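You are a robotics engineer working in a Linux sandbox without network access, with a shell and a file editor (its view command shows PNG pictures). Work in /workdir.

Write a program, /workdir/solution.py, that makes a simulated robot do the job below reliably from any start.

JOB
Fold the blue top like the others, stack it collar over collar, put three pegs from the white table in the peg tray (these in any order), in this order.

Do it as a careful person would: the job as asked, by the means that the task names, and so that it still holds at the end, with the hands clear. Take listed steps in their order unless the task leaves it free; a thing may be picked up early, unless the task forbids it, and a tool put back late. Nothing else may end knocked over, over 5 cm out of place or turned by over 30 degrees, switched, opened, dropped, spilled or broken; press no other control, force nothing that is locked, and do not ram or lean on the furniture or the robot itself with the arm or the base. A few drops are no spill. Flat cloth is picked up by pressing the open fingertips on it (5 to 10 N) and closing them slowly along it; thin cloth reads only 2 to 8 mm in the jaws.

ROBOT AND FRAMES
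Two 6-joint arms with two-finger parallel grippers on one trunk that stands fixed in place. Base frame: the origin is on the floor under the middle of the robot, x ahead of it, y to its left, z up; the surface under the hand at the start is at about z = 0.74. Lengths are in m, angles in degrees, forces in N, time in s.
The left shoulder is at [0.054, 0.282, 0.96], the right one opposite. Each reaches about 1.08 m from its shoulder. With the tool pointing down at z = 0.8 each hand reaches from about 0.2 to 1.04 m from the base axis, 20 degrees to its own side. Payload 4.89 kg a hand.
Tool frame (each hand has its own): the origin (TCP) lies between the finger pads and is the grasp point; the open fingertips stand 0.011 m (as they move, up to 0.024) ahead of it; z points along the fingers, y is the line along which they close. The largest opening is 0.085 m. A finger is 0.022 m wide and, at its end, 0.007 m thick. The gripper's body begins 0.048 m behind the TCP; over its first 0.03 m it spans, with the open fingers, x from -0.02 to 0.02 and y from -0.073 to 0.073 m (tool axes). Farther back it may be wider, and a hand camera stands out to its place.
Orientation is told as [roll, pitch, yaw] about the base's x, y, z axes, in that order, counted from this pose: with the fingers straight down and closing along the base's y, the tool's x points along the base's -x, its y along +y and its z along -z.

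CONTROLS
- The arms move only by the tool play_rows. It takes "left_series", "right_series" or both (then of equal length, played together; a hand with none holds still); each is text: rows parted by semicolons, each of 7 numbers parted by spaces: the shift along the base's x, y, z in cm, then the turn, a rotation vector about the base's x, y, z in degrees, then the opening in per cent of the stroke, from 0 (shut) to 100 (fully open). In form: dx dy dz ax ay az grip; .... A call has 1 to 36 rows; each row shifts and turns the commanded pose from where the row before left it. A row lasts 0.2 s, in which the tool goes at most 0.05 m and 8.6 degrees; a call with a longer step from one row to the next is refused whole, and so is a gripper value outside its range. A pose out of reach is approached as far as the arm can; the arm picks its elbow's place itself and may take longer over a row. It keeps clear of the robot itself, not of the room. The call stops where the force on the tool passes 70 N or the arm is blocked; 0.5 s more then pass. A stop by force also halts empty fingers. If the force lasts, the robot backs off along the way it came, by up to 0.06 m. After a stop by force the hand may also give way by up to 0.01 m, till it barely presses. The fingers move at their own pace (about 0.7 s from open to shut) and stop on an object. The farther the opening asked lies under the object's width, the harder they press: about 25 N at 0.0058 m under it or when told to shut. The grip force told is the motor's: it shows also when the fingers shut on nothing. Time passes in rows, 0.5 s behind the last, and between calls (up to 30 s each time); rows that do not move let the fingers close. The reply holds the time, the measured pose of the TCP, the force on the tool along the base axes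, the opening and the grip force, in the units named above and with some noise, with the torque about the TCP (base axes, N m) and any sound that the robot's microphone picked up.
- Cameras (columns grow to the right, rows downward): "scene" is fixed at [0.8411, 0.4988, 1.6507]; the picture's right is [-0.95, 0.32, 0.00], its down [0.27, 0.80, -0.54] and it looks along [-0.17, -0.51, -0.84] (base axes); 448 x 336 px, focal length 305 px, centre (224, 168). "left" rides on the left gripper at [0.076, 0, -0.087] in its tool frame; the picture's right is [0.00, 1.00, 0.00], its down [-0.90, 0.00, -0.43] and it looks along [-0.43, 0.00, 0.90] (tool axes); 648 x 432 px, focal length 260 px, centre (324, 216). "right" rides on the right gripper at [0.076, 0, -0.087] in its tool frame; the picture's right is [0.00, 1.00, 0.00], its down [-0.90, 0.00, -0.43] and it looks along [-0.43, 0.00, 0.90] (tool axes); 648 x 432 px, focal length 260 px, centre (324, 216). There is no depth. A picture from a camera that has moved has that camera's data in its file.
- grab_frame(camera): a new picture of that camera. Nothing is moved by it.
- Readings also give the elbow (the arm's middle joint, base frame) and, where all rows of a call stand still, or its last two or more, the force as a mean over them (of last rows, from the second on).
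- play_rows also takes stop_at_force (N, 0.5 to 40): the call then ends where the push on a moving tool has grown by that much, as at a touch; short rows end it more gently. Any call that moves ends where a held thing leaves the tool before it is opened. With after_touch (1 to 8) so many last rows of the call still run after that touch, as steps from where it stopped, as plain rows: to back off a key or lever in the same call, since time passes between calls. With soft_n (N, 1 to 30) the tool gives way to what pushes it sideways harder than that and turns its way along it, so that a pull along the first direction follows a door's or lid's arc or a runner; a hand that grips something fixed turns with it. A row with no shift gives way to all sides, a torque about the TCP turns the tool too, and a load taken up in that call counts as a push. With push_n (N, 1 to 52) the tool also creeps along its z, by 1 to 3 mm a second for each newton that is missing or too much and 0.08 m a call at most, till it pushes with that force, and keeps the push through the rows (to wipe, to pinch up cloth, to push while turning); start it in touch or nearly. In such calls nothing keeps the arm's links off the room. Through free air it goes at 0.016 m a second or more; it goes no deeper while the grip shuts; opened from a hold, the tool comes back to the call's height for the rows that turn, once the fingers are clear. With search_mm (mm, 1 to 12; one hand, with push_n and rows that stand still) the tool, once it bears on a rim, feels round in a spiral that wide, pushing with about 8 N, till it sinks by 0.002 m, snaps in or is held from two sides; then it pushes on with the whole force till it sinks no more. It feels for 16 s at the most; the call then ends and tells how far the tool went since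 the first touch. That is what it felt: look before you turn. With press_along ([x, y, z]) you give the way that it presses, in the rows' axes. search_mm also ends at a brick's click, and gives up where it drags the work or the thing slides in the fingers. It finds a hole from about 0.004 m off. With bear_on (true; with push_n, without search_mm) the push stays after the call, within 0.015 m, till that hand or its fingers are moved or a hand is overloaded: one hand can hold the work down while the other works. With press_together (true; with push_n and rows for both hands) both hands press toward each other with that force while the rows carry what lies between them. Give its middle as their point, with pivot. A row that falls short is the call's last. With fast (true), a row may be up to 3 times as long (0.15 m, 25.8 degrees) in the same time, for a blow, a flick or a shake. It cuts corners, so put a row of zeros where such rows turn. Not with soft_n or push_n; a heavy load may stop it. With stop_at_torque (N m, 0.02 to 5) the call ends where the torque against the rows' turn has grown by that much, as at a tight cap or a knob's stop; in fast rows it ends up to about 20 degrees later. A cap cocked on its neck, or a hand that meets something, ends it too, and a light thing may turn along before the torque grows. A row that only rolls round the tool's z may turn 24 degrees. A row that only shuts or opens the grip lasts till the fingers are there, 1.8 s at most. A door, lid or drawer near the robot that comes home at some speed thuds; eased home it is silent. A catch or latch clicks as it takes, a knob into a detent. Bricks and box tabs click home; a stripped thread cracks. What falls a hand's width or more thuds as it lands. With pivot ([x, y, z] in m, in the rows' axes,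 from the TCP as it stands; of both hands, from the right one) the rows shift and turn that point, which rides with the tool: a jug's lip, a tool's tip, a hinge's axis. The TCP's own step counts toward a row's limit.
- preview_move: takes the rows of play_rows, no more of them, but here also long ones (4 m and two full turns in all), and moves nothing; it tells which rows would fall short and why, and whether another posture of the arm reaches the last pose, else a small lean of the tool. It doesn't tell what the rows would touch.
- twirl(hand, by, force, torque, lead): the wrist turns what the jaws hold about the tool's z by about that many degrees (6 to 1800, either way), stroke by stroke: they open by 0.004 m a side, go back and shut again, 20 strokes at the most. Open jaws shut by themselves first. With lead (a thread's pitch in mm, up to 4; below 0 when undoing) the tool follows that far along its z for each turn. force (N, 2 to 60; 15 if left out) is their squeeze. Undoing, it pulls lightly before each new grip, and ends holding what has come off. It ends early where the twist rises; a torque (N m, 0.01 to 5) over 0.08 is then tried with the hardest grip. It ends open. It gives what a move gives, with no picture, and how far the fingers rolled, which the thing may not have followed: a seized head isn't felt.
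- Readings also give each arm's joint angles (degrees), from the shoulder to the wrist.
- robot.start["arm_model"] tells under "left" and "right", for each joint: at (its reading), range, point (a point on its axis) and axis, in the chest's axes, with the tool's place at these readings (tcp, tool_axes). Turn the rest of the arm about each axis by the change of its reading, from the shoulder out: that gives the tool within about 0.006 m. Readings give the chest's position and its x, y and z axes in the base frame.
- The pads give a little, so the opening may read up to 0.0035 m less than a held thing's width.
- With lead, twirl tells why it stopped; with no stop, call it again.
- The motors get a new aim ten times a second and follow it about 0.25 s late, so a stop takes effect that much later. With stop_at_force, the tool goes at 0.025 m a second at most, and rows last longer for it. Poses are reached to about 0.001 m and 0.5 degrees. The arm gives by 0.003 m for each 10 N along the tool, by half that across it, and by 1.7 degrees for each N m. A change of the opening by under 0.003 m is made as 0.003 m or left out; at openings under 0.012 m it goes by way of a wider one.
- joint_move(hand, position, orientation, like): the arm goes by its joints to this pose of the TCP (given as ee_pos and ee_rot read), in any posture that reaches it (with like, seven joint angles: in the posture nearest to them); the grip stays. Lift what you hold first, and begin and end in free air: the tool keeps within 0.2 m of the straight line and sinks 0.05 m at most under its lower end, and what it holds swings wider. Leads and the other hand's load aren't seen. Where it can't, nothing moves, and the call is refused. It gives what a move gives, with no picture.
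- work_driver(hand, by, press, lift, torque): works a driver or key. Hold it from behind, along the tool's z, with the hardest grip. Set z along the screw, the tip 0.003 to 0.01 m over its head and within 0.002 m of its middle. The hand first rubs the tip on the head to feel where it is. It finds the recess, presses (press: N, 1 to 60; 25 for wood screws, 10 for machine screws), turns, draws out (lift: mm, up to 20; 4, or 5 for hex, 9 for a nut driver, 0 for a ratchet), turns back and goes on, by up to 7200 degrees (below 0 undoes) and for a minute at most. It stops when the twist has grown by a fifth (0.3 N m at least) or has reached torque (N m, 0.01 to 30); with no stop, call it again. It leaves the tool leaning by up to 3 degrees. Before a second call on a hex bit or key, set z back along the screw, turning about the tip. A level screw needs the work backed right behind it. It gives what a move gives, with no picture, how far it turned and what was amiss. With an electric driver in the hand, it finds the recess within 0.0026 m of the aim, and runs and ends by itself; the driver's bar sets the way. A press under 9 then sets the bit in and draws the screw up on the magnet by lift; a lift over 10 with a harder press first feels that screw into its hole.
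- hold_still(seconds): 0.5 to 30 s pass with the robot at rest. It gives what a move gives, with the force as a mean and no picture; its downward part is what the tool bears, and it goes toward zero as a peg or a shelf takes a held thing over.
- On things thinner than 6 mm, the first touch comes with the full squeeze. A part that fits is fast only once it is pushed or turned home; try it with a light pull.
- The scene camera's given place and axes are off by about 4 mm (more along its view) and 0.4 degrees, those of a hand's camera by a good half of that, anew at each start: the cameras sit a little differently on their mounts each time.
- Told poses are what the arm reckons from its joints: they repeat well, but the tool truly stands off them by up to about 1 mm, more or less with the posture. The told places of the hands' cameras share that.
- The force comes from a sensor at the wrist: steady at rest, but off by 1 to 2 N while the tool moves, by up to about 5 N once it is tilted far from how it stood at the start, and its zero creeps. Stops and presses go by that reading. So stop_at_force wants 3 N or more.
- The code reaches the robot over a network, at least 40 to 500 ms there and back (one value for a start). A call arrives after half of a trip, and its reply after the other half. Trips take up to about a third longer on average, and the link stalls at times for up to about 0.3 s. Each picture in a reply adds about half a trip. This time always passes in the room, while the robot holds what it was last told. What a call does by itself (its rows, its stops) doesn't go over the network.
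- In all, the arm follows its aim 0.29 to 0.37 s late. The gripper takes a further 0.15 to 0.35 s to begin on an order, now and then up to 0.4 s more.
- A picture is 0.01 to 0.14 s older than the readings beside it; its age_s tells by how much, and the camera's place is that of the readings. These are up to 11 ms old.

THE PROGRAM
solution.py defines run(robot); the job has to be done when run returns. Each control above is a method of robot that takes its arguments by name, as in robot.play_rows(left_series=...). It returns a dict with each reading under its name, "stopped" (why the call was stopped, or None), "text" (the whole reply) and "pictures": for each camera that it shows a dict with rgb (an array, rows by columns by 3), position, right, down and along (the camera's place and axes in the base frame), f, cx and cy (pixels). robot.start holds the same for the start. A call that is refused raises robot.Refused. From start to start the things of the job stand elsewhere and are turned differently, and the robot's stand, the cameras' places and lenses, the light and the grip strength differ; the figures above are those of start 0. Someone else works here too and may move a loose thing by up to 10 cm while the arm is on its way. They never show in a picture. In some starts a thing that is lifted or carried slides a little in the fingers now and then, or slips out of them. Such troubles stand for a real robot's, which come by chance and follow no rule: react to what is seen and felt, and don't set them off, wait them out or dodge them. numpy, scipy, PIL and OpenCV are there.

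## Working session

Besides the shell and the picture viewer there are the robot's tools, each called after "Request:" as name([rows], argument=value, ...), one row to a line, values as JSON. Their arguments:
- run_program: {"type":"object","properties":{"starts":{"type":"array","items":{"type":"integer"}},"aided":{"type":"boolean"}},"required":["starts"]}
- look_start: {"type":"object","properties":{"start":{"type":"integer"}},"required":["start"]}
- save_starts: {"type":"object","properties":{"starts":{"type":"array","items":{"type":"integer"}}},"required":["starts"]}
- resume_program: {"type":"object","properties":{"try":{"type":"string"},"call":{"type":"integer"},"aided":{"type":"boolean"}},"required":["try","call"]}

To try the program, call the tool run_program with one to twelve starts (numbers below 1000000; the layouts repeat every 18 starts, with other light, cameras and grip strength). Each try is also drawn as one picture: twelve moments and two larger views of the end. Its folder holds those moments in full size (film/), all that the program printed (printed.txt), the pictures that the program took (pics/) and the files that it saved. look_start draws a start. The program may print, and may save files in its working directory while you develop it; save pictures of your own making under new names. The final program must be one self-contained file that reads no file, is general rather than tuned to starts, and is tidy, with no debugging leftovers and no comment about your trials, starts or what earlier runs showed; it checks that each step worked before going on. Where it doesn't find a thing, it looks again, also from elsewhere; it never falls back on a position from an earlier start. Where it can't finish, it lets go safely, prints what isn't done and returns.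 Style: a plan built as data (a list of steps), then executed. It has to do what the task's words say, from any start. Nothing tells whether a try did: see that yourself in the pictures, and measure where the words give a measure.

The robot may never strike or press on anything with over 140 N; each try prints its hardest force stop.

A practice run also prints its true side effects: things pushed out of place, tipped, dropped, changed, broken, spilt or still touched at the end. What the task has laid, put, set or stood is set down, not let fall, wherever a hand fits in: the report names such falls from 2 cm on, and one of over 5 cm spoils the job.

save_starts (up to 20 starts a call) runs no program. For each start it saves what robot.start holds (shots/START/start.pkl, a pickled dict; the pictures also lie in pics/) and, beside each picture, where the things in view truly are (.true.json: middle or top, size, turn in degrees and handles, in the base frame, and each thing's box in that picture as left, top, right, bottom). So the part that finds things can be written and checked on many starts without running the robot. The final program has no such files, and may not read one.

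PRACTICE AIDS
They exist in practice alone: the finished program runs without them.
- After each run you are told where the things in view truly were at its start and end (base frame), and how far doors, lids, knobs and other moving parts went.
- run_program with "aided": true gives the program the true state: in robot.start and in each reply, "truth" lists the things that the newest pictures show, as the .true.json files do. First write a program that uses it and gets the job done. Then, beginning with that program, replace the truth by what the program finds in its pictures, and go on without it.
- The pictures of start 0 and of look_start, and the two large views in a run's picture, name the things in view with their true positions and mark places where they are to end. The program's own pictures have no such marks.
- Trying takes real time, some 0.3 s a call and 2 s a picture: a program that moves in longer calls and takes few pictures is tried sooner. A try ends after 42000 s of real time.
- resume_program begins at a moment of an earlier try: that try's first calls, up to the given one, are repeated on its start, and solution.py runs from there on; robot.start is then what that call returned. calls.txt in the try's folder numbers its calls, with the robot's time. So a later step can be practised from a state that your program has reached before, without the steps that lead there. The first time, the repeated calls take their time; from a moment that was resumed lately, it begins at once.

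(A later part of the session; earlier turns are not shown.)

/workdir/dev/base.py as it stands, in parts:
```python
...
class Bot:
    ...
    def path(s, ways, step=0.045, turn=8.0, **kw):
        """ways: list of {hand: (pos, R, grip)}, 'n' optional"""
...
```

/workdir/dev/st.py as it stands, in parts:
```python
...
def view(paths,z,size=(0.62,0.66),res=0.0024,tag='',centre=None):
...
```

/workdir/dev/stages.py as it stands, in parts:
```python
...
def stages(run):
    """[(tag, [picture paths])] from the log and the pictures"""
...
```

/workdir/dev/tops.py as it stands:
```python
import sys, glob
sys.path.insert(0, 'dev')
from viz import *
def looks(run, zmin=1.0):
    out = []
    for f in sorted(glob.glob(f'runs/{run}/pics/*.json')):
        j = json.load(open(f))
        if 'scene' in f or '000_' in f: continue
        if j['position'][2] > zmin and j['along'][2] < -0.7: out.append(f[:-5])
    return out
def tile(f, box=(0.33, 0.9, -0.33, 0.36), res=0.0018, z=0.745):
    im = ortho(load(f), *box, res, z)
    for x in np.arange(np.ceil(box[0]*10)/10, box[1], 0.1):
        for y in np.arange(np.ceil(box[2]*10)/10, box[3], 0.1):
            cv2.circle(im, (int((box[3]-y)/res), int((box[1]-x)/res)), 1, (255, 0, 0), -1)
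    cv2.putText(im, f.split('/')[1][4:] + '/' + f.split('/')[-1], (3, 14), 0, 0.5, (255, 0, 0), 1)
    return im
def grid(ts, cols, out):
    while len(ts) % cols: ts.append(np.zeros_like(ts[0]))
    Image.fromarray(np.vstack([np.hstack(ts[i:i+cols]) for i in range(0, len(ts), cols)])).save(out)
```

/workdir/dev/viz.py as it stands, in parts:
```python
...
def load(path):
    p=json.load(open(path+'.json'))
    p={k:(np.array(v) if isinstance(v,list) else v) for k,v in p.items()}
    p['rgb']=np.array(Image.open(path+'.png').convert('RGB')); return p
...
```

View /tmp/a.png

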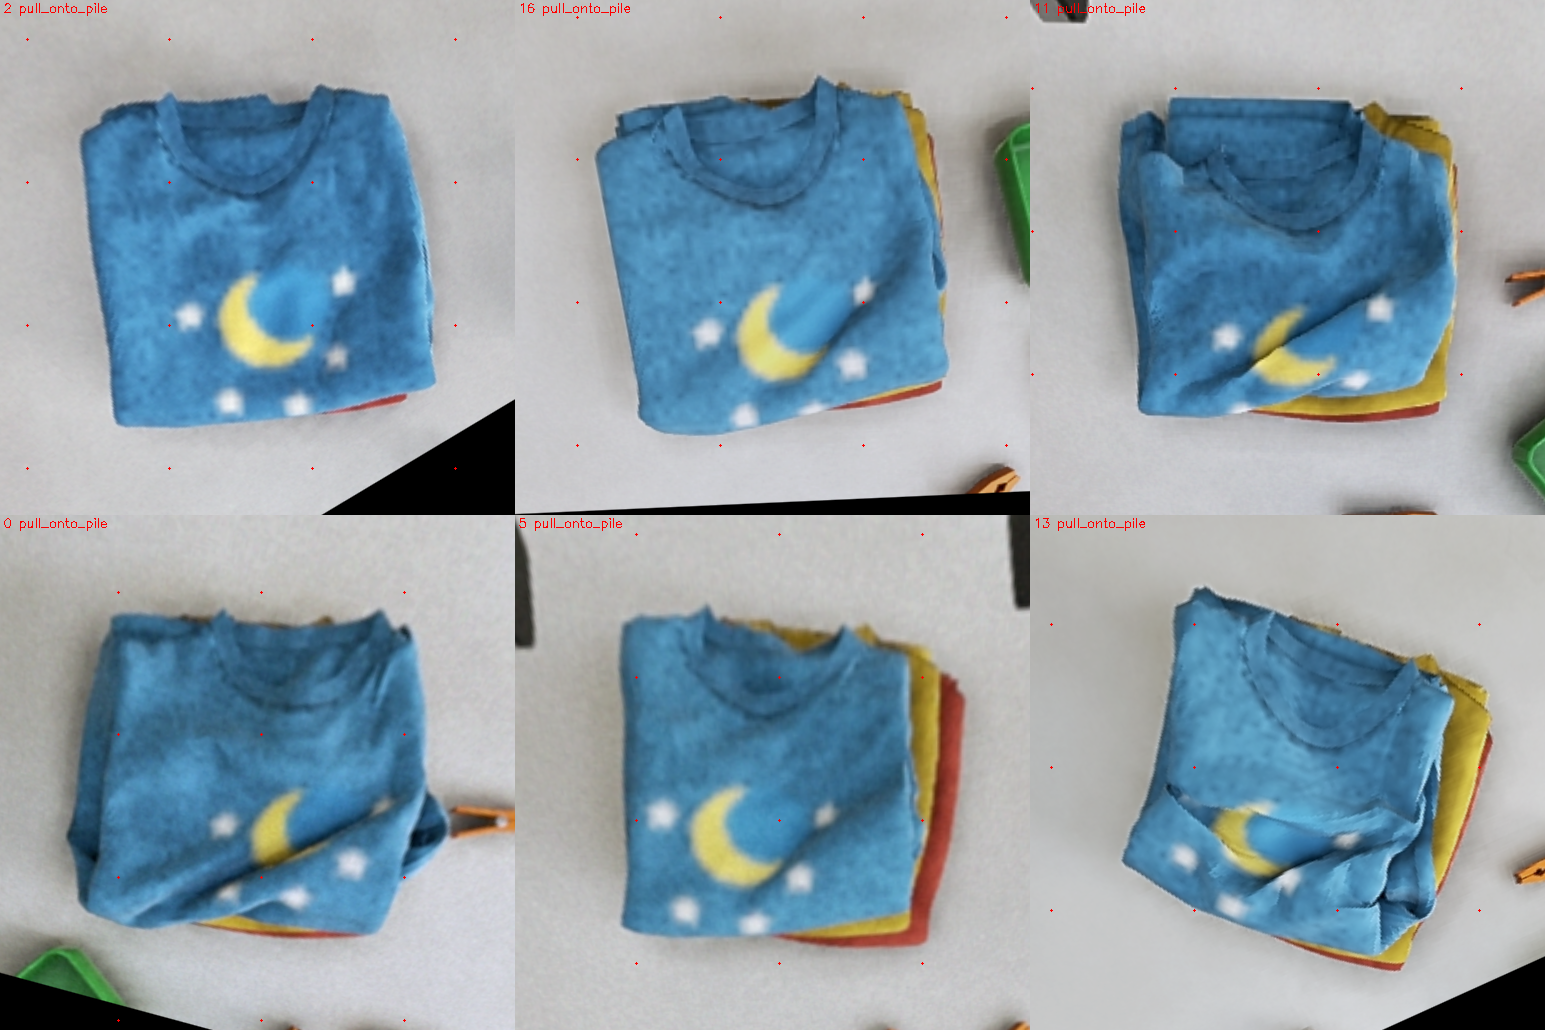

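View /workdir/runs/014_start16/film.png

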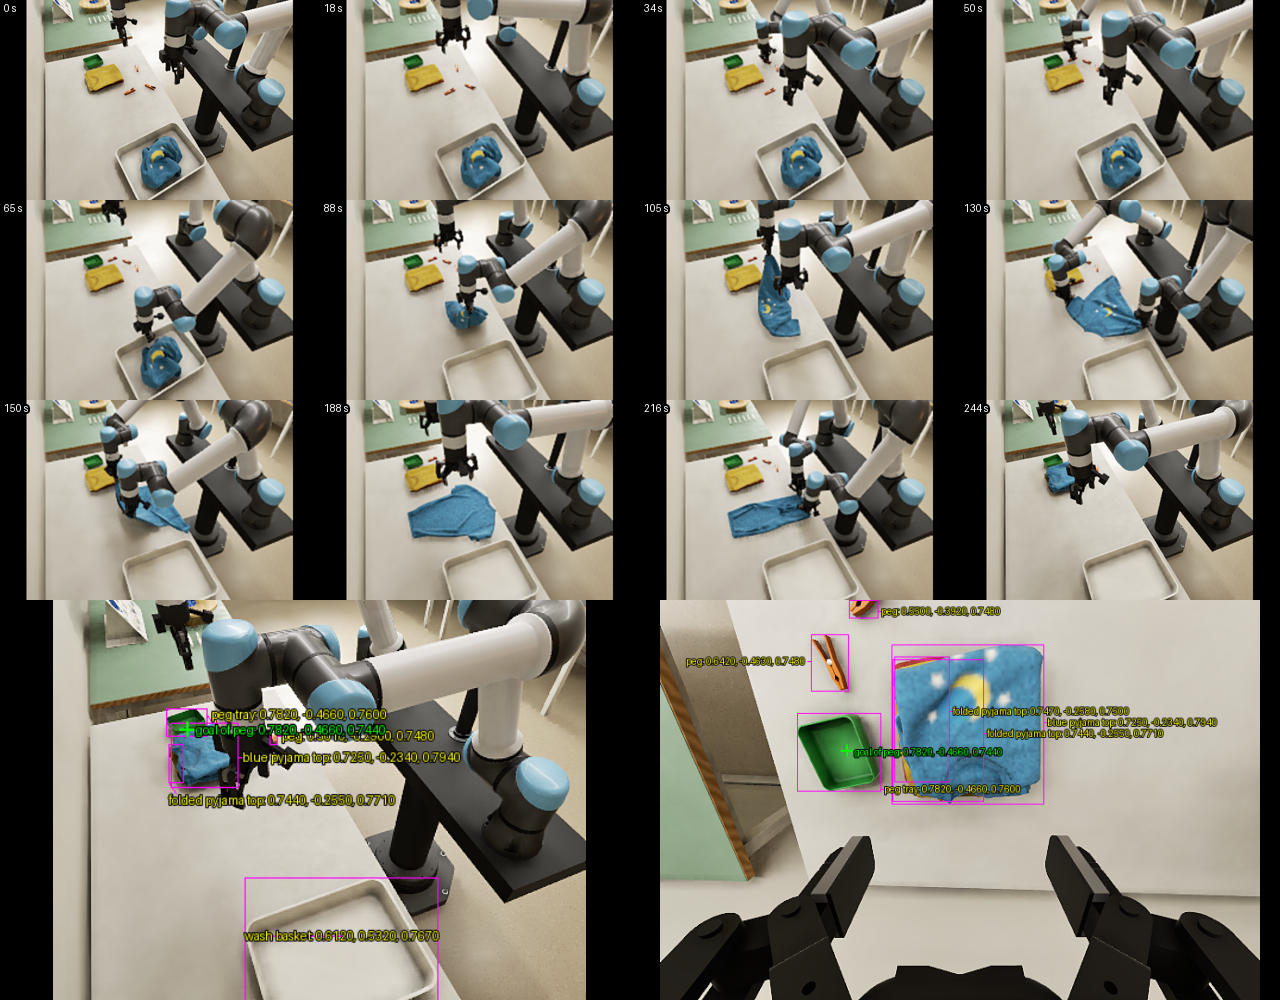

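```bash
cd /workdir; python3 dev/st.py 014 0,1,2,3,5,8,9,11,13,16 lay_by 6 0.0023 0.58,0.6 2; ls runs | tr '\n' ' '; for f in e4 e5 e6; do echo "=== $f"; tail -45 dev/$f.py | cut -c1-220; done
```

```text
002_start1 003_start1 004_start1 004_start16 004_start5 006_start1 006_start109 006_start127 006_start145 006_start163 006_start181 006_start19 006_start199 006_start37 006_start55 006_start73 006_start91 007_start19 008_start37 009_start1 009_start109 009_start127 009_start145 009_start163 009_start181 009_start19 009_start199 009_start37 009_start55 009_start73 009_start91 010_start1 010_start109 010_start127 010_start145 010_start163 010_start181 010_start19 010_start199 010_start37 010_start55 010_start73 010_start91 011_start0 011_start10 011_start11 011_start12 011_start2 011_start3 011_start4 011_start5 011_start6 011_start7 011_start8 011_start9 012_start1 012_start13 012_start14 012_start15 012_start16 012_start17 013_start0 013_start10 013_start11 013_start13 013_start14 013_start16 013_start2 013_start3 013_start5 013_start6 013_start7 013_start9 014_start0 014_start1 014_start11 014_start13 014_start14 014_start16 014_start2 014_start3 014_start5 014_start6 014_start8 014_start9 === e4
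        fold = fold_over if ROUTE == 'A' else fold_under; s = -1 if ROUTE == 'A' else 1
        c = fold(c, f, s, lambda a: s*M)
        f, share = c.fit(half(-s, np.vstack([[(0.478, 0.06)], HALF[1:]])), range(240, 300, 6)); say('other', f.origin, f.turn, share)
        c = fold(c, f, -s, lines(c, f, -s))
        f, (L, Wd) = c.box(-Y); L = np.ptp(f.local(c.rim)[:, 0]); say('strip', f.origin, f.turn, L, Wd)
        C = Frame([0.72, -0.38], -21); PZ = 0.781
        def lay_on_pile(hands, offs, d, depth, yaws, m, C=C, PZ=PZ):
            """the held edge ends on the pile's side towards d"""
            at = lambda a, z, **kw: {h: To(C.origin + d*a + offs[h], z, **kw) for h in hands}
            lift = [{h: To(A.xy(h) + pull*0.05, 0.86) for h in hands}, {h: To(A.xy(h) + pull*0.1, 1.03) for h in hands}]
            over = {h: To(C.origin - d*(depth/2 + 0.005) + offs[h], PZ + depth + 0.02, yaws[h]) for h in hands}
            go('hang', {h: [w[h] for w in lift + [over]] for h in hands})
            if len(hands) == 1:
                go('peek', {'left': [To([0.62, -0.02], 1.0, -90, (0, -50))]}); A.picture('left'); go('back', {'left': [To([0.6, 0.25], 1.05, -90, (0, 0))]})
            A.picture('scene')
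            path = [at(-depth/2 + 0.005, PZ + depth - m - 0.005), at(-0.02, PZ + depth*0.62), at(depth/2 - m - 0.02, PZ + 0.06), at(depth/2 - m, PZ + 0.025)]
            go('onpile', {h: [w[h] for w in path] + comb(h, C.origin + d*(depth/2 - m) + offs[h], PZ + 0.025, d, 0.035) + [To(z=1.0)] for h in hands})
        if ROUTE == 'B':
            e = {'right': f.at(0, Wd/2 - 0.02), 'left': f.at(0, -Wd/2 + 0.02)}; turn = wrap(180 - f.turn)
            pinch({'right': (e['right'], f.u, jaw_yaw(f.u, 0), (0, 0)), 'left': (e['left'], f.u, jaw_yaw(f.u, 0), f.v*25)}, 0.04, edge=False); pull = np.zeros(2)
            lay_on_pile(HANDS, {h: A.xy(h) - f.origin for h in HANDS}, f.u, 0.244, {h: A.yaw(h) for h in HANDS}, 0.018, Frame(f.origin - f.u*0.06, 0), TABLE)
            c = look('half', {h: [To()] for h in HANDS}); n = -f.u; s = -1
        else:
            s = 1 if HALFWAY == 'hem' else -1; n = -s*f.u; w = 0.036 if s > 0 else 0.045; m = w - 0.008 + (0 if s > 0 else 0.02); off = min(0.076, Wd/2 - 0.025)
            e = {h: f.at(s*(L/2 - (0 if s > 0 else 0.02)), SIDE[h]*off) for h in HANDS}
            pinch({h: (e[h], n, jaw_yaw(n, 0), f.v*25*(h == 'right')) for h in HANDS}, w)
            drag = 0.12 if k == 7 else 0; ways = {}
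            for h in HANDS:
                now = A.xy(h); q = f.at(-s*(L/2 - m - 0.004 - drag), SIDE[h]*off); first = [To(now + n*0.01, 0.83), To(now - n*(drag - 0.016), 0.83)] if drag else []; now = now - n*drag
                ways[h] = first + [To(now + (q - now)*t, z) for t, z in ((0.12, 0.845), (0.35, 0.905), (0.6, 0.91), (0.87, 0.84), (1, 0.778))] + comb(h, q, 0.778, n, 0.022)
            c = look('half', ways)
        f, size = c.box(n); say('bundle', f.origin, f.turn, size)   # f.u: fold -> open end
        turn = wrap(C.turn - f.turn); flip = s > 0; w = 0.05; m = w - 0.014
        if TR == 'a': pull, d, depth = f.u, -C.u, size[0]; turn = wrap(turn + 180*flip)
        elif TR == 't': pull, d, depth = -f.u, C.u, size[0]
        else: pull, d, depth = f.v*np.sign(f.v @ (X + 0.5*Y)), -C.v, size[1]
        depth = min(depth, 0.27); e = f.origin - pull*depth/2 + (pull*0.012 if TR == 't' else 0); yaw = jaw_yaw(pull, 15 - turn/2)
        go('aside', {'left': [To([0.55, 0.42], 1.1)]})
        pinch({'right': (e, pull, yaw, (0, 0))}, 0.06 if TR == 't' else w)
        lay_on_pile(['right'], {'right': np.zeros(2)}, d, depth, {'right': yaw + turn}, m + (0.02 if TR == 't' else 0))
        go('end', {'left': [To([0.55, 0.2], 1.1)], 'right': [To(C.origin - C.u*0.03, 1.08, C.turn, (0, 0), 0.085)]})
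        c = see('end', ['right'], 0.795); f, size = c.box(C.u); say('final', C.local(f.origin), f.turn - C.turn, size, c.area/size.prod(), [(t['centre'], t['yaw']) for t in things('folded pyjama top')])
        print('done', k)
    except Exception:
        say(traceback.format_exc()); print('failed', k); A.picture('scene')
=== e5
                lift = [{h: To(A.xy(h) + pull*0.05, 0.86) for h in hands}, {h: To(A.xy(h) + pull*0.12, 1.03) for h in hands}]
                over = {h: To(C - d*(depth/2 + 0.015) + offs[h], PZ + depth + 0.02, yaws[h], leans[h]) for h in hands}
                if len(hands) == 2:
                    mid = (A.xy('left') + A.xy('right'))/2; o = unit(unit(A.xy('left') - mid) + unit(offs['left']))*np.linalg.norm(offs['left'])
                    lift.append({h: To((mid + pull*0.12 + C - d*depth/2)/2 + o*SIDE[h], 1.03, (A.yaw(h) + yaws[h])/2, -unit(o)*SIDE[h]*LEAN[h]) for h in hands})
                go('hang', seq(*lift, over)); A.picture('scene')
                path = [at(-depth/2 - 0.005, PZ + depth - m - 0.005), at(-0.025, PZ + depth*0.62)]
            else:
                path = [{h: To(A.xy(h) + pull*0.02, 0.87) for h in hands}, {h: To(C - d*depth/2 + offs[h], 0.88, yaws[h]) for h in hands}, at(0.02, 0.87)]
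            path += [at(depth/2 - m - 0.02, PZ + 0.06), at(depth/2 - m, PZ + 0.025)]
            go('laid', {h: [w[h] for w in path] + comb(h, C + d*(depth/2 - m) + offs[h], PZ + 0.025, d, 0.035) + [To(z=0.93)] for h in hands})
        off = min(0.08, Wd/2 - 0.022); across = f.v*np.sign(f.v @ X); spot = np.array([0.68, -0.02]); turned = {'left': C.v*off, 'right': -C.v*off}
        if ROUTE == 'B':
            pinch({h: (f.origin + across*SIDE[h]*off, f.u, jaw_yaw(f.u, 0), -across*SIDE[h]*LEAN[h]) for h in HANDS}, 0.04, edge=False)
            lay(turned, np.zeros(2), -C.u, 0.244, {h: A.yaw(h) + wrap(C.turn + 180 - f.turn) for h in HANDS}, 0.018, spot, TABLE, {h: -C.v*SIDE[h]*LEAN[h] for h in HANDS})
            c = look('turned', {h: [To()] for h in HANDS}, -0.05); n = C.u; flip = False
        else:
            n = -f.u; w = 0.036; m = w - 0.008
            e = {h: f.at(L/2, 0) + across*SIDE[h]*off for h in HANDS}
            e = {h: e[h] + f.u*((near(c, f.u, e[h], 0.02) - e[h]) @ f.u) for h in HANDS}
            pinch({h: (e[h], n, jaw_yaw(n, 0), -across*SIDE[h]*LEAN[h]) for h in HANDS}, w); ways = {}
            for h in HANDS:
                now = A.xy(h); q = f.at(-(L/2 - m - 0.012), 0) + across*SIDE[h]*off
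                ways[h] = [To(now + (q - now)*t, z) for t, z in ((0.12, 0.845), (0.35, 0.905), (0.6, 0.91), (0.87, 0.84), (1, 0.778))] + comb(h, q, 0.778, n, 0.022)
            c = look('half', ways, 0.06); flip = True
            if TWO:
                f, size = c.box(n); say('bundle', f.origin, f.turn, size, c.area/size.prod()); across = f.v*np.sign(f.v @ X); w = 0.05
                pinch({h: (f.at(-size[0]/2, 0) + across*SIDE[h]*off, f.u, jaw_yaw(f.u, 0), -across*SIDE[h]*LEAN[h]) for h in HANDS}, w)
                lay(turned, f.u, -C.u, min(size[0], 0.27), {h: A.yaw(h) + wrap(C.turn + 180 - f.turn) for h in HANDS}, w - 0.014, spot, TABLE, {h: -C.v*SIDE[h]*LEAN[h] for h in HANDS})
                c = look('turned', {h: [To()] for h in HANDS}, -0.05); n = C.u; flip = False
        f, size = c.box(n); say('bundle', f.origin, f.turn, size, c.area/size.prod())   # f.u: fold -> open end
        turn = wrap(C.turn - f.turn); w = 0.05; m = w - 0.014
        if TR == 'a': pull, d, depth = f.u, -C.u, size[0]; turn = wrap(turn + 180*flip)
        elif TR == 't': pull, d, depth = -f.u, C.u, size[0]
        elif flip: pull, d, depth = f.v*np.sign(f.v @ X), -C.v, size[1]
        else: pull, d, depth = f.v, -C.v, size[1]
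        depth = min(depth, 0.27); e = f.origin - pull*depth/2 + (pull*0.012 if TR == 't' else 0); yaw = jaw_yaw(pull, 15 - turn/2)
        go('aside', {'left': [To([0.55, 0.45], 1.1)]})
        pinch({'right': (e, pull, yaw, (0, 0))}, 0.06 if TR == 't' else w)
        lay({'right': np.zeros(2)}, pull, d, depth, {'right': yaw + turn}, m + (0.02 if TR == 't' else 0), C.origin, PZ, {'right': (0, 0)}, TR != 'low')
        go('end', {'left': [To([0.55, 0.2], 1.1)], 'right': [To(C.origin - C.u*0.03, 1.08, C.turn, (0, 0), 0.085)]})
        c = see('end', ['right'], 0.795); f, size = c.box(C.u); say('final', C.local(f.origin), f.turn - C.turn, size, c.area/size.prod(), [(t['centre'], t['yaw']) for t in things('folded pyjama top')])
        print('done', k)
    except Exception:
        say(traceback.format_exc()); print('failed', k); A.picture('scene')
=== e6

import json
def run(robot):
    A = Arms(robot); out = open('log.txt', 'w'); th = []
    def go(tag, ways, **kw):
        st = A.move(ways, **kw); print(tag, A.reading['t'], st, A.reading['left_joint angles'], A.reading['right_joint angles'], file=out, flush=True)
        for h in HANDS:
            A.picture(h); th.extend(A.reading.get('truth', []))
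    go('a', {'left': [To([0.42, 0.42], 1.25, 0)], 'right': [To([0.42, -0.25], 1.25, 0)]})
    go('wall', {'left': [To([0.52, 0.42], 1.25, -90, (60, 0))], 'right': [To([0.52, -0.25], 1.25, 90, (60, 0))]})
    go('b', {'left': [To([0.55, 0.35], 1.15, 90, (0, 0))], 'right': [To([0.55, -0.15], 1.15, -90, (0, 0))]})
    go('c', {'left': [To([0.55, 0.45], 1.15, -90, (0, 0))], 'right': [To([0.55, -0.3], 1.15, 90, (0, 0))]})
    json.dump(th, open('truth.json', 'w'))
```

View /tmp/a.png

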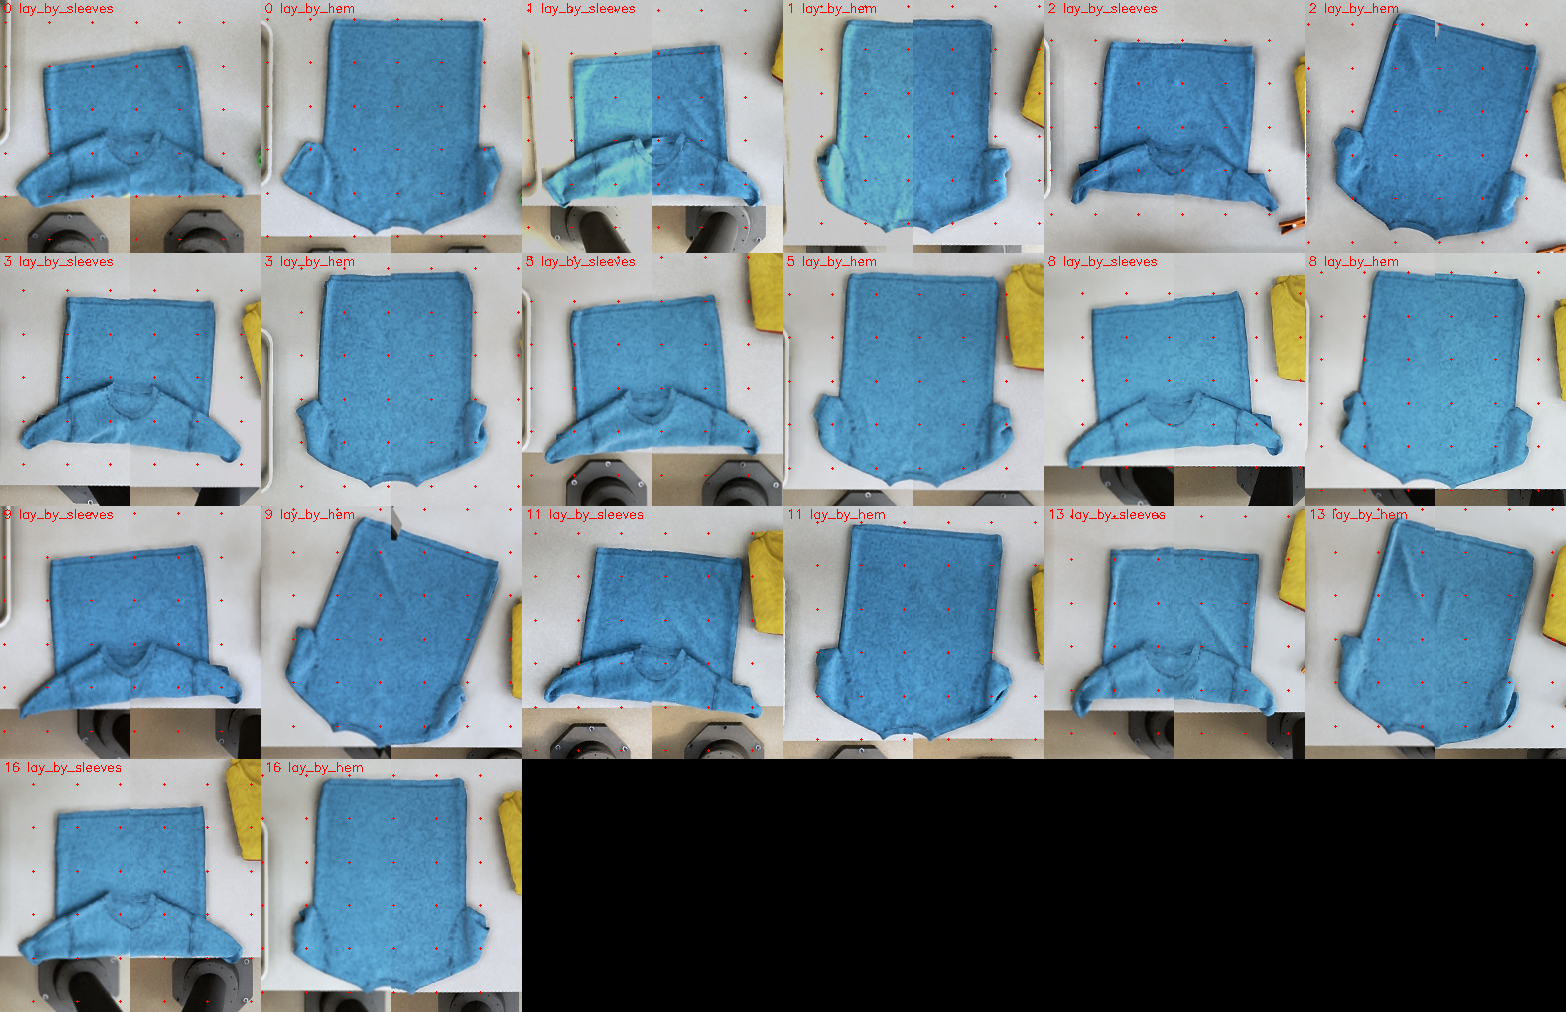

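```bash
cd /workdir; ls runs/009_start1 runs/010_start1 runs/010_start1/pics | head -80; grep -n "VARI\|ROUTE, \|TR = \|, TR" dev/e4.py dev/e5.py | cut -c1-900; for r in 009 010; do for d in $(ls -d runs/${r}_start* | sort -V); do echo $d $(head -1 $d/log.txt | cut -c1-80) $(grep -E '^(bundle|final)' $d/log.txt | cut -c1-170 | tr '\n' '|'); done; done; cat dev/stages.py | head -40
```

```text
runs/009_start1:
calls.txt
film
film.png
log.txt
pics
printed.txt
solution.py

runs/010_start1:
calls.txt
film
film.png
log.txt
pics
printed.txt
solution.py

runs/010_start1/pics:
000_left.json
000_left.png
000_right.json
000_right.png
000_scene.json
000_scene.png
005_right.json
005_right.png
013_right.json
013_right.png
021_right.json
021_right.png
030_right.json
030_right.png
035_right.json
035_right.png
041_left.json
041_left.png
049_left.json
049_left.png
058_left.json
058_left.png
059_right.json
059_right.png
066_left.json
066_left.png
067_right.json
067_right.png
077_left.json
077_left.png
078_right.json
078_right.png
083_left.json
083_left.png
084_right.json
084_right.png
090_left.json
090_left.png
091_right.json
091_right.png
096_left.json
096_left.png
097_right.json
097_right.png
104_scene.json
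104_scene.png
107_right.json
107_right.png
dev/e4.py:5:VARIANTS = [('A', .032, 50, 1, 0, 'hem', 'a', 0), ('A', .032, 0, 0, -35, 'collar', 'c', 0), ('A', .026, 50, 0, -60, 'hem', 'c', 0),
dev/e4.py:11:    ROUTE, OPEN, TILT, SWEEP, TWIST, HALFWAY, TR, TANGENT = VARIANTS[k]
dev/e4.py:14:    say('variant', k, VARIANTS[k])
dev/e5.py:5:VARIANTS = [('A', 'lift', .032, 50, 0, 0, 'a'), ('A', 'wipe', .032, 0, 0, 1, 'low'), ('A', 'lift', .026, 25, 1, 0, 'c'),
dev/e5.py:11:    ROUTE, HEMOP, OPEN, TILT, SWEEP, TWO, TR = VARIANTS[k]
dev/e5.py:14:    say('variant', k, VARIANTS[k])
dev/e5.py:202:        lay({'right': np.zeros(2)}, pull, d, depth, {'right': yaw + turn}, m + (0.02 if TR == 't' else 0), C.origin, PZ, {'right': (0, 0)}, TR != 'low')
runs/009_start1 variant 0 ('A', 0.032, 50, 1, 0, 'hem', 'a', 0)
runs/009_start19 variant 1 ('A', 0.032, 0, 0, -35, 'collar', 'c', 0)
runs/009_start37 variant 2 ('A', 0.026, 50, 0, -60, 'hem', 'c', 0)
runs/009_start55 variant 3 ('A', 0.04, 25, 1, 0, 'collar', 'a', 0)
runs/009_start73 variant 4 ('A', 0.026, 0, 1, -35, 'hem', 'a', 1)
runs/009_start91 variant 5 ('A', 0.032, 25, 0, -60, 'hem', 'c', 1)
runs/009_start109 variant 6 ('A', 0.04, 50, 0, 0, 'collar', 't', 0)
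runs/009_start127 variant 7 ('A', 0.032, 50, 1, -35, 'hem', 'c', 0)
runs/009_start145 variant 8 ('A', 0.026, 25, 1, -60, 'hem', 'a', 0)
runs/009_start163 variant 9 ('B', 0.032, 0, 0, 0, '', 'a', 0)
runs/009_start181 variant 10 ('B', 0.04, 0, 0, -35, '', 'c', 0)
runs/009_start199 variant 11 ('B', 0.032, 0, 0, -35, '', 't', 0)
runs/010_start1 variant 0 ('A', 'lift', 0.032, 50, 0, 0, 'a') bundle [0.61269779 0.18789801] 98.29714381589382 [0.22980641 0.22294868] 0.9742551900775802|final [ 0.02033265 -0.01009101] 14.659874967536851 [0.2273989 0.22830028] 0.8774303583610499 [([0.72, -0.38, 0.771], -111.0), ([0.715, -0.385, 0.75], -113.0)]|
runs/010_start19 variant 1 ('A', 'wipe', 0.032, 0, 0, 1, 'low') bundle [0.62114733 0.22730758] 90.97102396519433 [0.29241667 0.28152235] 0.7945401719729162|bundle [ 0.66557695 -0.06043343] -23.818650132992573 [0.32621709 0.26021625] 0.8798992861855895|final [-0.01463841 0.06665677] 39.22509053444152 [0.25909607 0.30668237] 0.7996959782364726 [([0.72, -0.38, 0.771], -110.0), ([0.715, -0.385, 0.75], -113.0)]|
runs/010_start37 variant 2 ('A', 'lift', 0.026, 25, 1, 0, 'c') bundle [0.65660313 0.13646392] 85.68397374723686 [0.22841394 0.24757815] 0.9274574974860954|final [-0.0232186 0.06606737] 21.0 [0.15510204 0.37142857] 0.7663342105263145 [([0.72, -0.38, 0.771], -111.0), ([0.715, -0.385, 0.75], -113.0)]|
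runs/010_start55 variant 3 ('A', 'high', 0.04, 25, 0, 1, 'a') bundle [0.64895076 0.18354247] 93.46824738348174 [0.22772068 0.21966247] 0.9879714638253231|bundle [ 0.67304174 -0.01774048] -15.708643426220753 [0.24641163 0.2214048 ] 0.9508636669664418|final [ 0.00374568 -0.00306114] -5.564880422349468 [0.2363842 0.18618671] 0.932208859644752 [([0.72, -0.38, 0.771], -111.0), ([0.715, -0.385, 0.75], -113.0)]|
runs/010_start73 variant 4 ('A', 'lift', 0.026, 0, 0, 0, 'a') bundle [0.65448824 0.19365294] 94.39869665378201 [0.23275039 0.23008948] 0.9403695172909126|final [0.00773244 0.01003197] 43.38013854959841 [0.20780281 0.24647833] 0.8403149775021261 [([0.72, -0.38, 0.771], -111.0), ([0.715, -0.385, 0.75], -113.0)]|
runs/010_start91 variant 5 ('A', 'wipe', 0.032, 25, 0, 0, 't') bundle [0.63543444 0.17322132] 95.19440736757227 [0.22245923 0.22042682] 0.9840937122277208|final [-0.02657233 -0.00981861] -0.037482003448587875 [0.2206593 0.20996613] 0.8981463467775982 [([0.72, -0.38, 0.771], -111.0), ([0.715, -0.385, 0.75], -113.0)]|
runs/010_start109 variant 6 ('A', 'lift', 0.04, 50, 1, 1, 'low') bundle [0.67483591 0.14590611] 81.469240089 [0.22214436 0.22977634] 0.9767351659750207|bundle [ 0.6724 -0.0162] -26.56505117707799 [0.23090824 0.25920135] 0.9338410343483813|final [-0.00739259 0.00146723] 8.471210901715963 [0.23034031 0.24096545] 0.9471740233000708 [([0.716, -0.404, 0.771], -106.0), ([0.715, -0.389, 0.75], -112.0)]|
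runs/010_start127 variant 7 ('A', 'lift', 0.032, 50, 0, 1, 'c') bundle [0.672 0.188] 90.0 [0.2244898 0.22857143] 0.9813697727272709|bundle [ 0.67180396 -0.0284396 ] -12.724361700994912 [0.23471076 0.24074577] 0.9414992297882797|final [-0.00273351 0.03479309] -7.4429309731225075 [0.20497522 0.29238103] 0.8997033404238708 [([0.72, -0.38, 0.771], -111.0), ([0.715, -0.385, 0.75], -113.0)]|
runs/010_start145 variant 8 ('B', 'flip', 0.032, 0, 0, 1, 'low')
runs/010_start163 variant 9 ('B', 'flip', 0.04, 0, 0, 1, 'a') bundle [ 0.67226909 -0.01099826] -25.559962547251203 [0.24132931 0.31343841] 0.8946367531765812|final [ 0.01656419 -0.01533087] 1.6154829223501892 [0.24660168 0.21333619] 0.820847147087476 [([0.72, -0.38, 0.771], -111.0), ([0.715, -0.385, 0.75], -113.0)]|
runs/010_start181 variant 10 ('B', 'flip', 0.026, 0, 0, 1, 'c')
runs/010_start199 variant 11 ('A', 'hang', 0.032, 25, 0, 1, 'low') bundle [0.63652305 0.24492058] 70.86637987834287 [0.22389435 0.24931265] 0.9601629101479423|bundle [0.63410782 0.24488241] -21.03753895152488 [0.24952559 0.22534946] 0.9675894841972983|final [-0.00516891 0.01549767] -0.8014171320844099 [0.23534043 0.21868849] 0.9089453313558571 [([0.72, -0.38, 0.771], -111.0), ([0.715, -0.385, 0.75], -113.0)]|
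import sys, re; sys.path.insert(0,'/workdir/dev')
from tops import *
def stages(run):
    """[(tag, [picture paths])] from the log and the pictures"""
    tags=[l.split()[0] for l in open(f'runs/{run}/log.txt') if ' area ' in l and ' moon ' in l]
    fs=sorted(f[:-5] for f in glob.glob(f'runs/{run}/pics/*.json') if 'scene' not in f and '/000_' not in f)
    need=sum(1 if t in('lay1','lay2','diag','end') else 2 for t in tags); fs=fs[len(fs)-need:]; out=[]
    for t in tags:
        n=1 if t in('lay1','lay2','diag','end') else 2
        out.append((t,fs[:n])); fs=fs[n:]
    return out
def pair(fs,box,res,z=0.745,tag=''):
    T=[tile(f,box,res,z) for f in fs]
    if len(T)==1: im=T[0]
    else:
        w=T[0].shape[1]//2; im=np.hstack([T[0][:,:w],T[1][:,w:]])
    im=np.ascontiguousarray(im); cv2.putText(im,tag,(3,30),0,0.5,(255,0,0),1); return im
```

```bash
cd /workdir; cat > /tmp/v.py <<'E'
import sys; sys.path.insert(0,'/workdir/dev'); sys.path.insert(0,'/workdir')
from st import *; from stages import stages
ts=[]
for s in (1,37,55,73,91,109,127,199):
    L=stages(f'010_start{s}'); print(s,[t for t,_ in L])
    d=dict(L); names=[t for t,_ in L]
    pick=[L[i] for i in range(len(L)) if names[i] in ('lifted','lift','flat','wiped','hem','high','hung')][:1]+L[-3:]
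    for t,p in ([L[-7]]+L[-3:])[:4]:
        ts.append(view(p,0.795 if t=='end' else 0.745,(0.5,0.56),0.00285,f'{s} {t}'))
h,w=ts[0].shape[:2]; grid([cv2.resize(t,(w,h)) for t in ts],8,'/tmp/a.png')
E
python3 /tmp/v.py
```

```text
1 ['lay1', 'lay2', 'diag', 'side', 'flat', 'flat', 'fold', 'fold', 'half', 'end']
37 ['lay1', 'lay2', 'diag', 'side', 'flat', 'flat', 'fold', 'fold', 'half', 'end']
55 ['lay1', 'lay2', 'diag', 'side', 'flat', 'flat', 'fold', 'fold', 'half', 'turned', 'end']
73 ['lay1', 'lay2', 'diag', 'side', 'flat', 'flat', 'fold', 'fold', 'half', 'end']
91 ['lay1', 'lay2', 'diag', 'side', 'flat', 'flat', 'fold', 'fold', 'half', 'end']
109 ['lay1', 'lay2', 'diag', 'side', 'flat', 'flat', 'fold', 'fold', 'half', 'turned', 'end']
127 ['lay1', 'lay2', 'diag', 'side', 'flat', 'flat', 'fold', 'fold', 'half', 'turned', 'end']
199 ['lay1', 'lay2', 'diag', 'side', 'flat', 'flat', 'fold', 'fold', 'half', 'turned', 'end']
```

View /tmp/a.png

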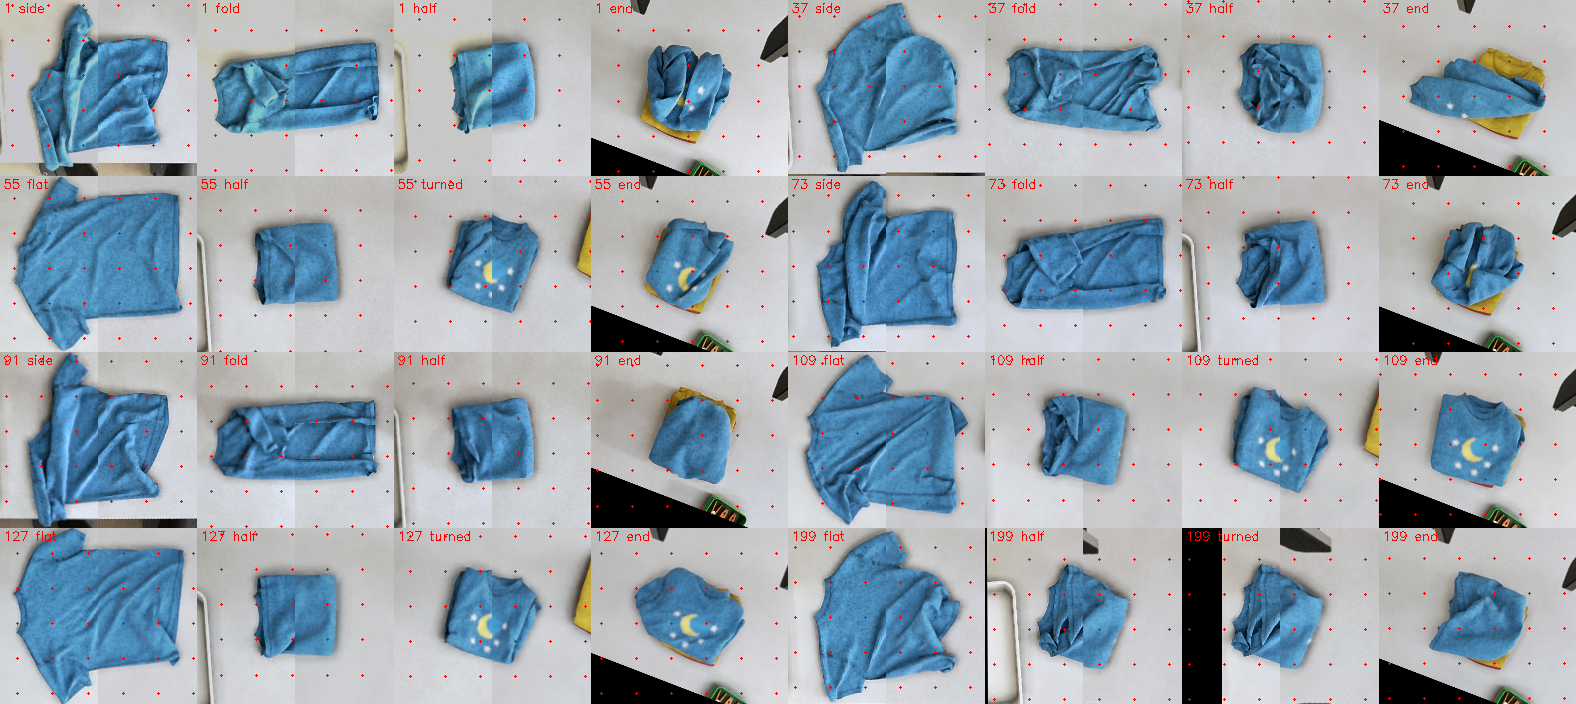

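```bash
cd /workdir; for s in 0 2 5 11 13 16; do echo "== $s $(grep -E 'see (lay_by_hem|fold|pull)' runs/014_start$s/log.txt | sed -E "s/.*see ([a-z_]*) .*area ([0-9.]*).*'top_z': ([0-9.]*).*/\1 \2 \3/" | tr '\n' '|')"; done; cat shots/16/pics/*scene.true.json 2>/dev/null | python3 -c "
import json,sys
d=json.load(sys.stdin)
for t in (d if isinstance(d,list) else d.get('things',d)): 
    if 'top' in t['name']: print(t)
"; ls runs/014_start16/pics | tail -8; grep -A14 'STEP pull' runs/014_start2/log.txt | cut -c1-200;  grep -A14 'STEP pull' runs/014_start16/log.txt | cut -c1-200; grep LAYOUT runs/014_start{2,16}/log.txt | cut -c1-250
```

```text
== 0 lay_by_hem 0.180 0.766|fold_sleeves 0.107 0.775|fold_hems 0.099 0.788|fold_in_half 0.054 0.787|pull_onto_pile 0.050 0.827|
== 2 lay_by_hem 0.173 0.772|fold_sleeves 0.110 0.769|fold_hems 0.103 0.781|fold_in_half 0.053 0.779|pull_onto_pile 0.050 0.817|
== 5 lay_by_hem 0.174 0.777|fold_hems 0.148 0.778|fold_sleeves 0.082 0.784|fold_in_half 0.046 0.785|pull_onto_pile 0.041 0.827|
== 11 lay_by_hem 0.171 0.768|fold_sleeves 0.104 0.78|fold_hems 0.095 0.78|fold_in_half 0.051 0.78|pull_onto_pile 0.044 0.83|
== 13 lay_by_hem 0.169 0.771|fold_hems 0.143 0.771|fold_sleeves 0.071 0.791|fold_in_half 0.044 0.791|pull_onto_pile 0.042 0.832|
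== 16 lay_by_hem 0.172 0.769|fold_hems 0.143 0.774|fold_sleeves 0.095 0.787|fold_in_half 0.050 0.784|pull_onto_pile 0.048 0.822|
{'name': 'blue pyjama top', 'centre': [0.612, 0.435, 0.771], 'corners': [[0.676, 0.357, 0.755], [0.676, 0.555, 0.774], [0.548, 0.525, 0.755], [0.54, 0.315, 0.749]], 'top_z': 0.826, 'own_corners': [[0.577, 0.324, 0.746], [0.655, 0.432, 0.746], [0.623, 0.43, 0.75], [0.53, 0.379, 0.745]], 'lies_open': 0.21, 'neck': [0.615, 0.503, 0.748], 'box': [191, 228, 262, 317]}
{'name': 'folded pyjama top', 'centre': [0.744, -0.254, 0.771], 'size': [0.215, 0.244, 0.021], 'yaw': -83.0, 'tilt': 0, 'foot_top_z': [0.761, 0.781], 'box': [97, 107, 163, 153]}
{'name': 'folded pyjama top', 'centre': [0.747, -0.258, 0.75], 'size': [0.215, 0.244, 0.021], 'yaw': -85.0, 'tilt': 0, 'foot_top_z': [0.738, 0.762], 'box': [107, 118, 164, 155]}
106_left.json
106_left.png
107_right.json
107_right.png
110_right.json
110_right.png
117_right.json
117_right.png
STEP pull_onto_pile
   mv t=220.1 wall=6130 | r [0.551, 0.029, 1.08, 31.0, 0.0, 0.0] F[0.7, -0.5, 0.7] w0.0847 | l [0.7, 0.449, 1.08, -45.0, 0.0, 0.0] F[0.3, -0.3, 0.3] w0.0847 
   pic 27 right pull_onto_pile
   mv t=224.4 wall=6142 | r [0.551, -0.541, 1.08, 45.0, 0.0, 0.0] F[1.3, -0.1, 0.5] w0.0847 | l [0.665, 0.268, 0.95, -9.0, 0.0, 0.0] F[0.5, -0.3, 0.5] w0.0847 
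   mv t=229.4 wall=6278 | l [0.671, 0.309, 0.754, -9.0, 0.0, -0.0] F[0.9, -0.1, 2.7] w0.0084 
   mv t=233.6 wall=6570 | l [0.557, -0.049, 0.806, 4.0, 0.0, 0.0] F[0.1, 0.3, 0.1] w0.0084 
   mv t=236.3 wall=6750 | l [0.56, -0.089, 0.876, 4.0, 0.0, 0.0] F[0.3, -0.7, -0.1] w0.0353 
   mv t=241.1 wall=6764 | r [0.551, 0.029, 1.08, 31.0, 0.0, 0.0] F[0.5, -0.2, 1.7] w0.0847 | l [0.56, 0.449, 1.08, -45.0, 0.0, 0.0] F[0.4, -0.8, -0.3] w0.0847 
   pic 28 right pull_onto_pile
   see pull_onto_pile n 1 z 0.796 area 0.050 marks 284 whole True {'own_corners': [[0.657, 0.111, 0.797], [0.631, -0.002, 0.801], [0.553, -0.016, 0.786], [0.564, 0.079, 0.79]], 'neck': [0.654, 0.047, 
DONE pull_onto_pile  ([0.549, 0.038], 7.6) [0.223, 0.228]
STEP pull_onto_pile
   mv t=227.1 wall=6240 | r [0.741, -0.257, 1.08, 2.0, 0.0, 0.0] F[-0.1, -0.1, -0.1] w0.0851 | l [0.7, 0.3, 1.08, -45.0, 0.0, 0.0] F[1.4, -0.2, -0.7] w0.0851 
   pic 29 right pull_onto_pile
   mv t=230.2 wall=6248 | l [0.7, 0.406, 1.08, -45.0, 0.0, 0.0] F[1.3, -1.2, 0.2] w0.0851 | r [0.776, -0.014, 0.95, -0.0, 0.0, 0.0] F[-0.2, -0.1, -0.4] w0.0851 
   mv t=235.6 wall=6455 | r [0.776, 0.028, 0.754, -0.0, 0.0, -0.0] F[0.2, -0.4, 0.1] w0.0073 
   mv t=239.3 wall=6701 | r [0.748, -0.328, 0.806, 6.0, 0.0, 0.0] F[-0.2, 0.7, 0.3] w0.0073 
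   mv t=241.8 wall=6824 | r [0.752, -0.368, 0.876, 6.0, 0.0, 0.0] F[-0.2, -0.1, -0.5] w0.0353 
   mv t=243.7 wall=6843 | r [0.741, -0.257, 1.08, 2.0, 0.0, 0.0] F[-0.4, -0.3, -0.1] w0.0851 | l [0.7, 0.3, 1.08, -45.0, 0.0, 0.0] F[1.0, -0.1, -0.5] w0.0851 
   pic 30 right pull_onto_pile
   see pull_onto_pile n 1 z 0.796 area 0.048 marks 281 whole True {'own_corners': [[0.83, -0.137, 0.792], [0.833, -0.269, 0.797], [0.731, -0.27, 0.786], [0.727, -0.188, 0.786]], 'neck': [0.829, -0.218
DONE pull_onto_pile  ([0.734, -0.238], 9.7) [0.224, 0.222]
runs/014_start2/log.txt:LAYOUT 2 ('s', 'middle', 25, 0.92, 0.048) edge [0.198, 1.09] pile ([0.551, 0.029], 4.2) tray ([0.541, -0.272], 24.0) place ([0.33, 0.459], -15.0) line ([0.35, 0.418], 0.0) spot None
runs/014_start16/log.txt:LAYOUT 16 ('h', 'middle', 0, 0.92, 0.048) edge [0.4, 0.9] pile ([0.741, -0.257], 6.0) tray ([0.781, -0.465], 14.8) place ([0.41, 0.103], 0.0) line ([0.43, 0.078], 0.0) spot None
```

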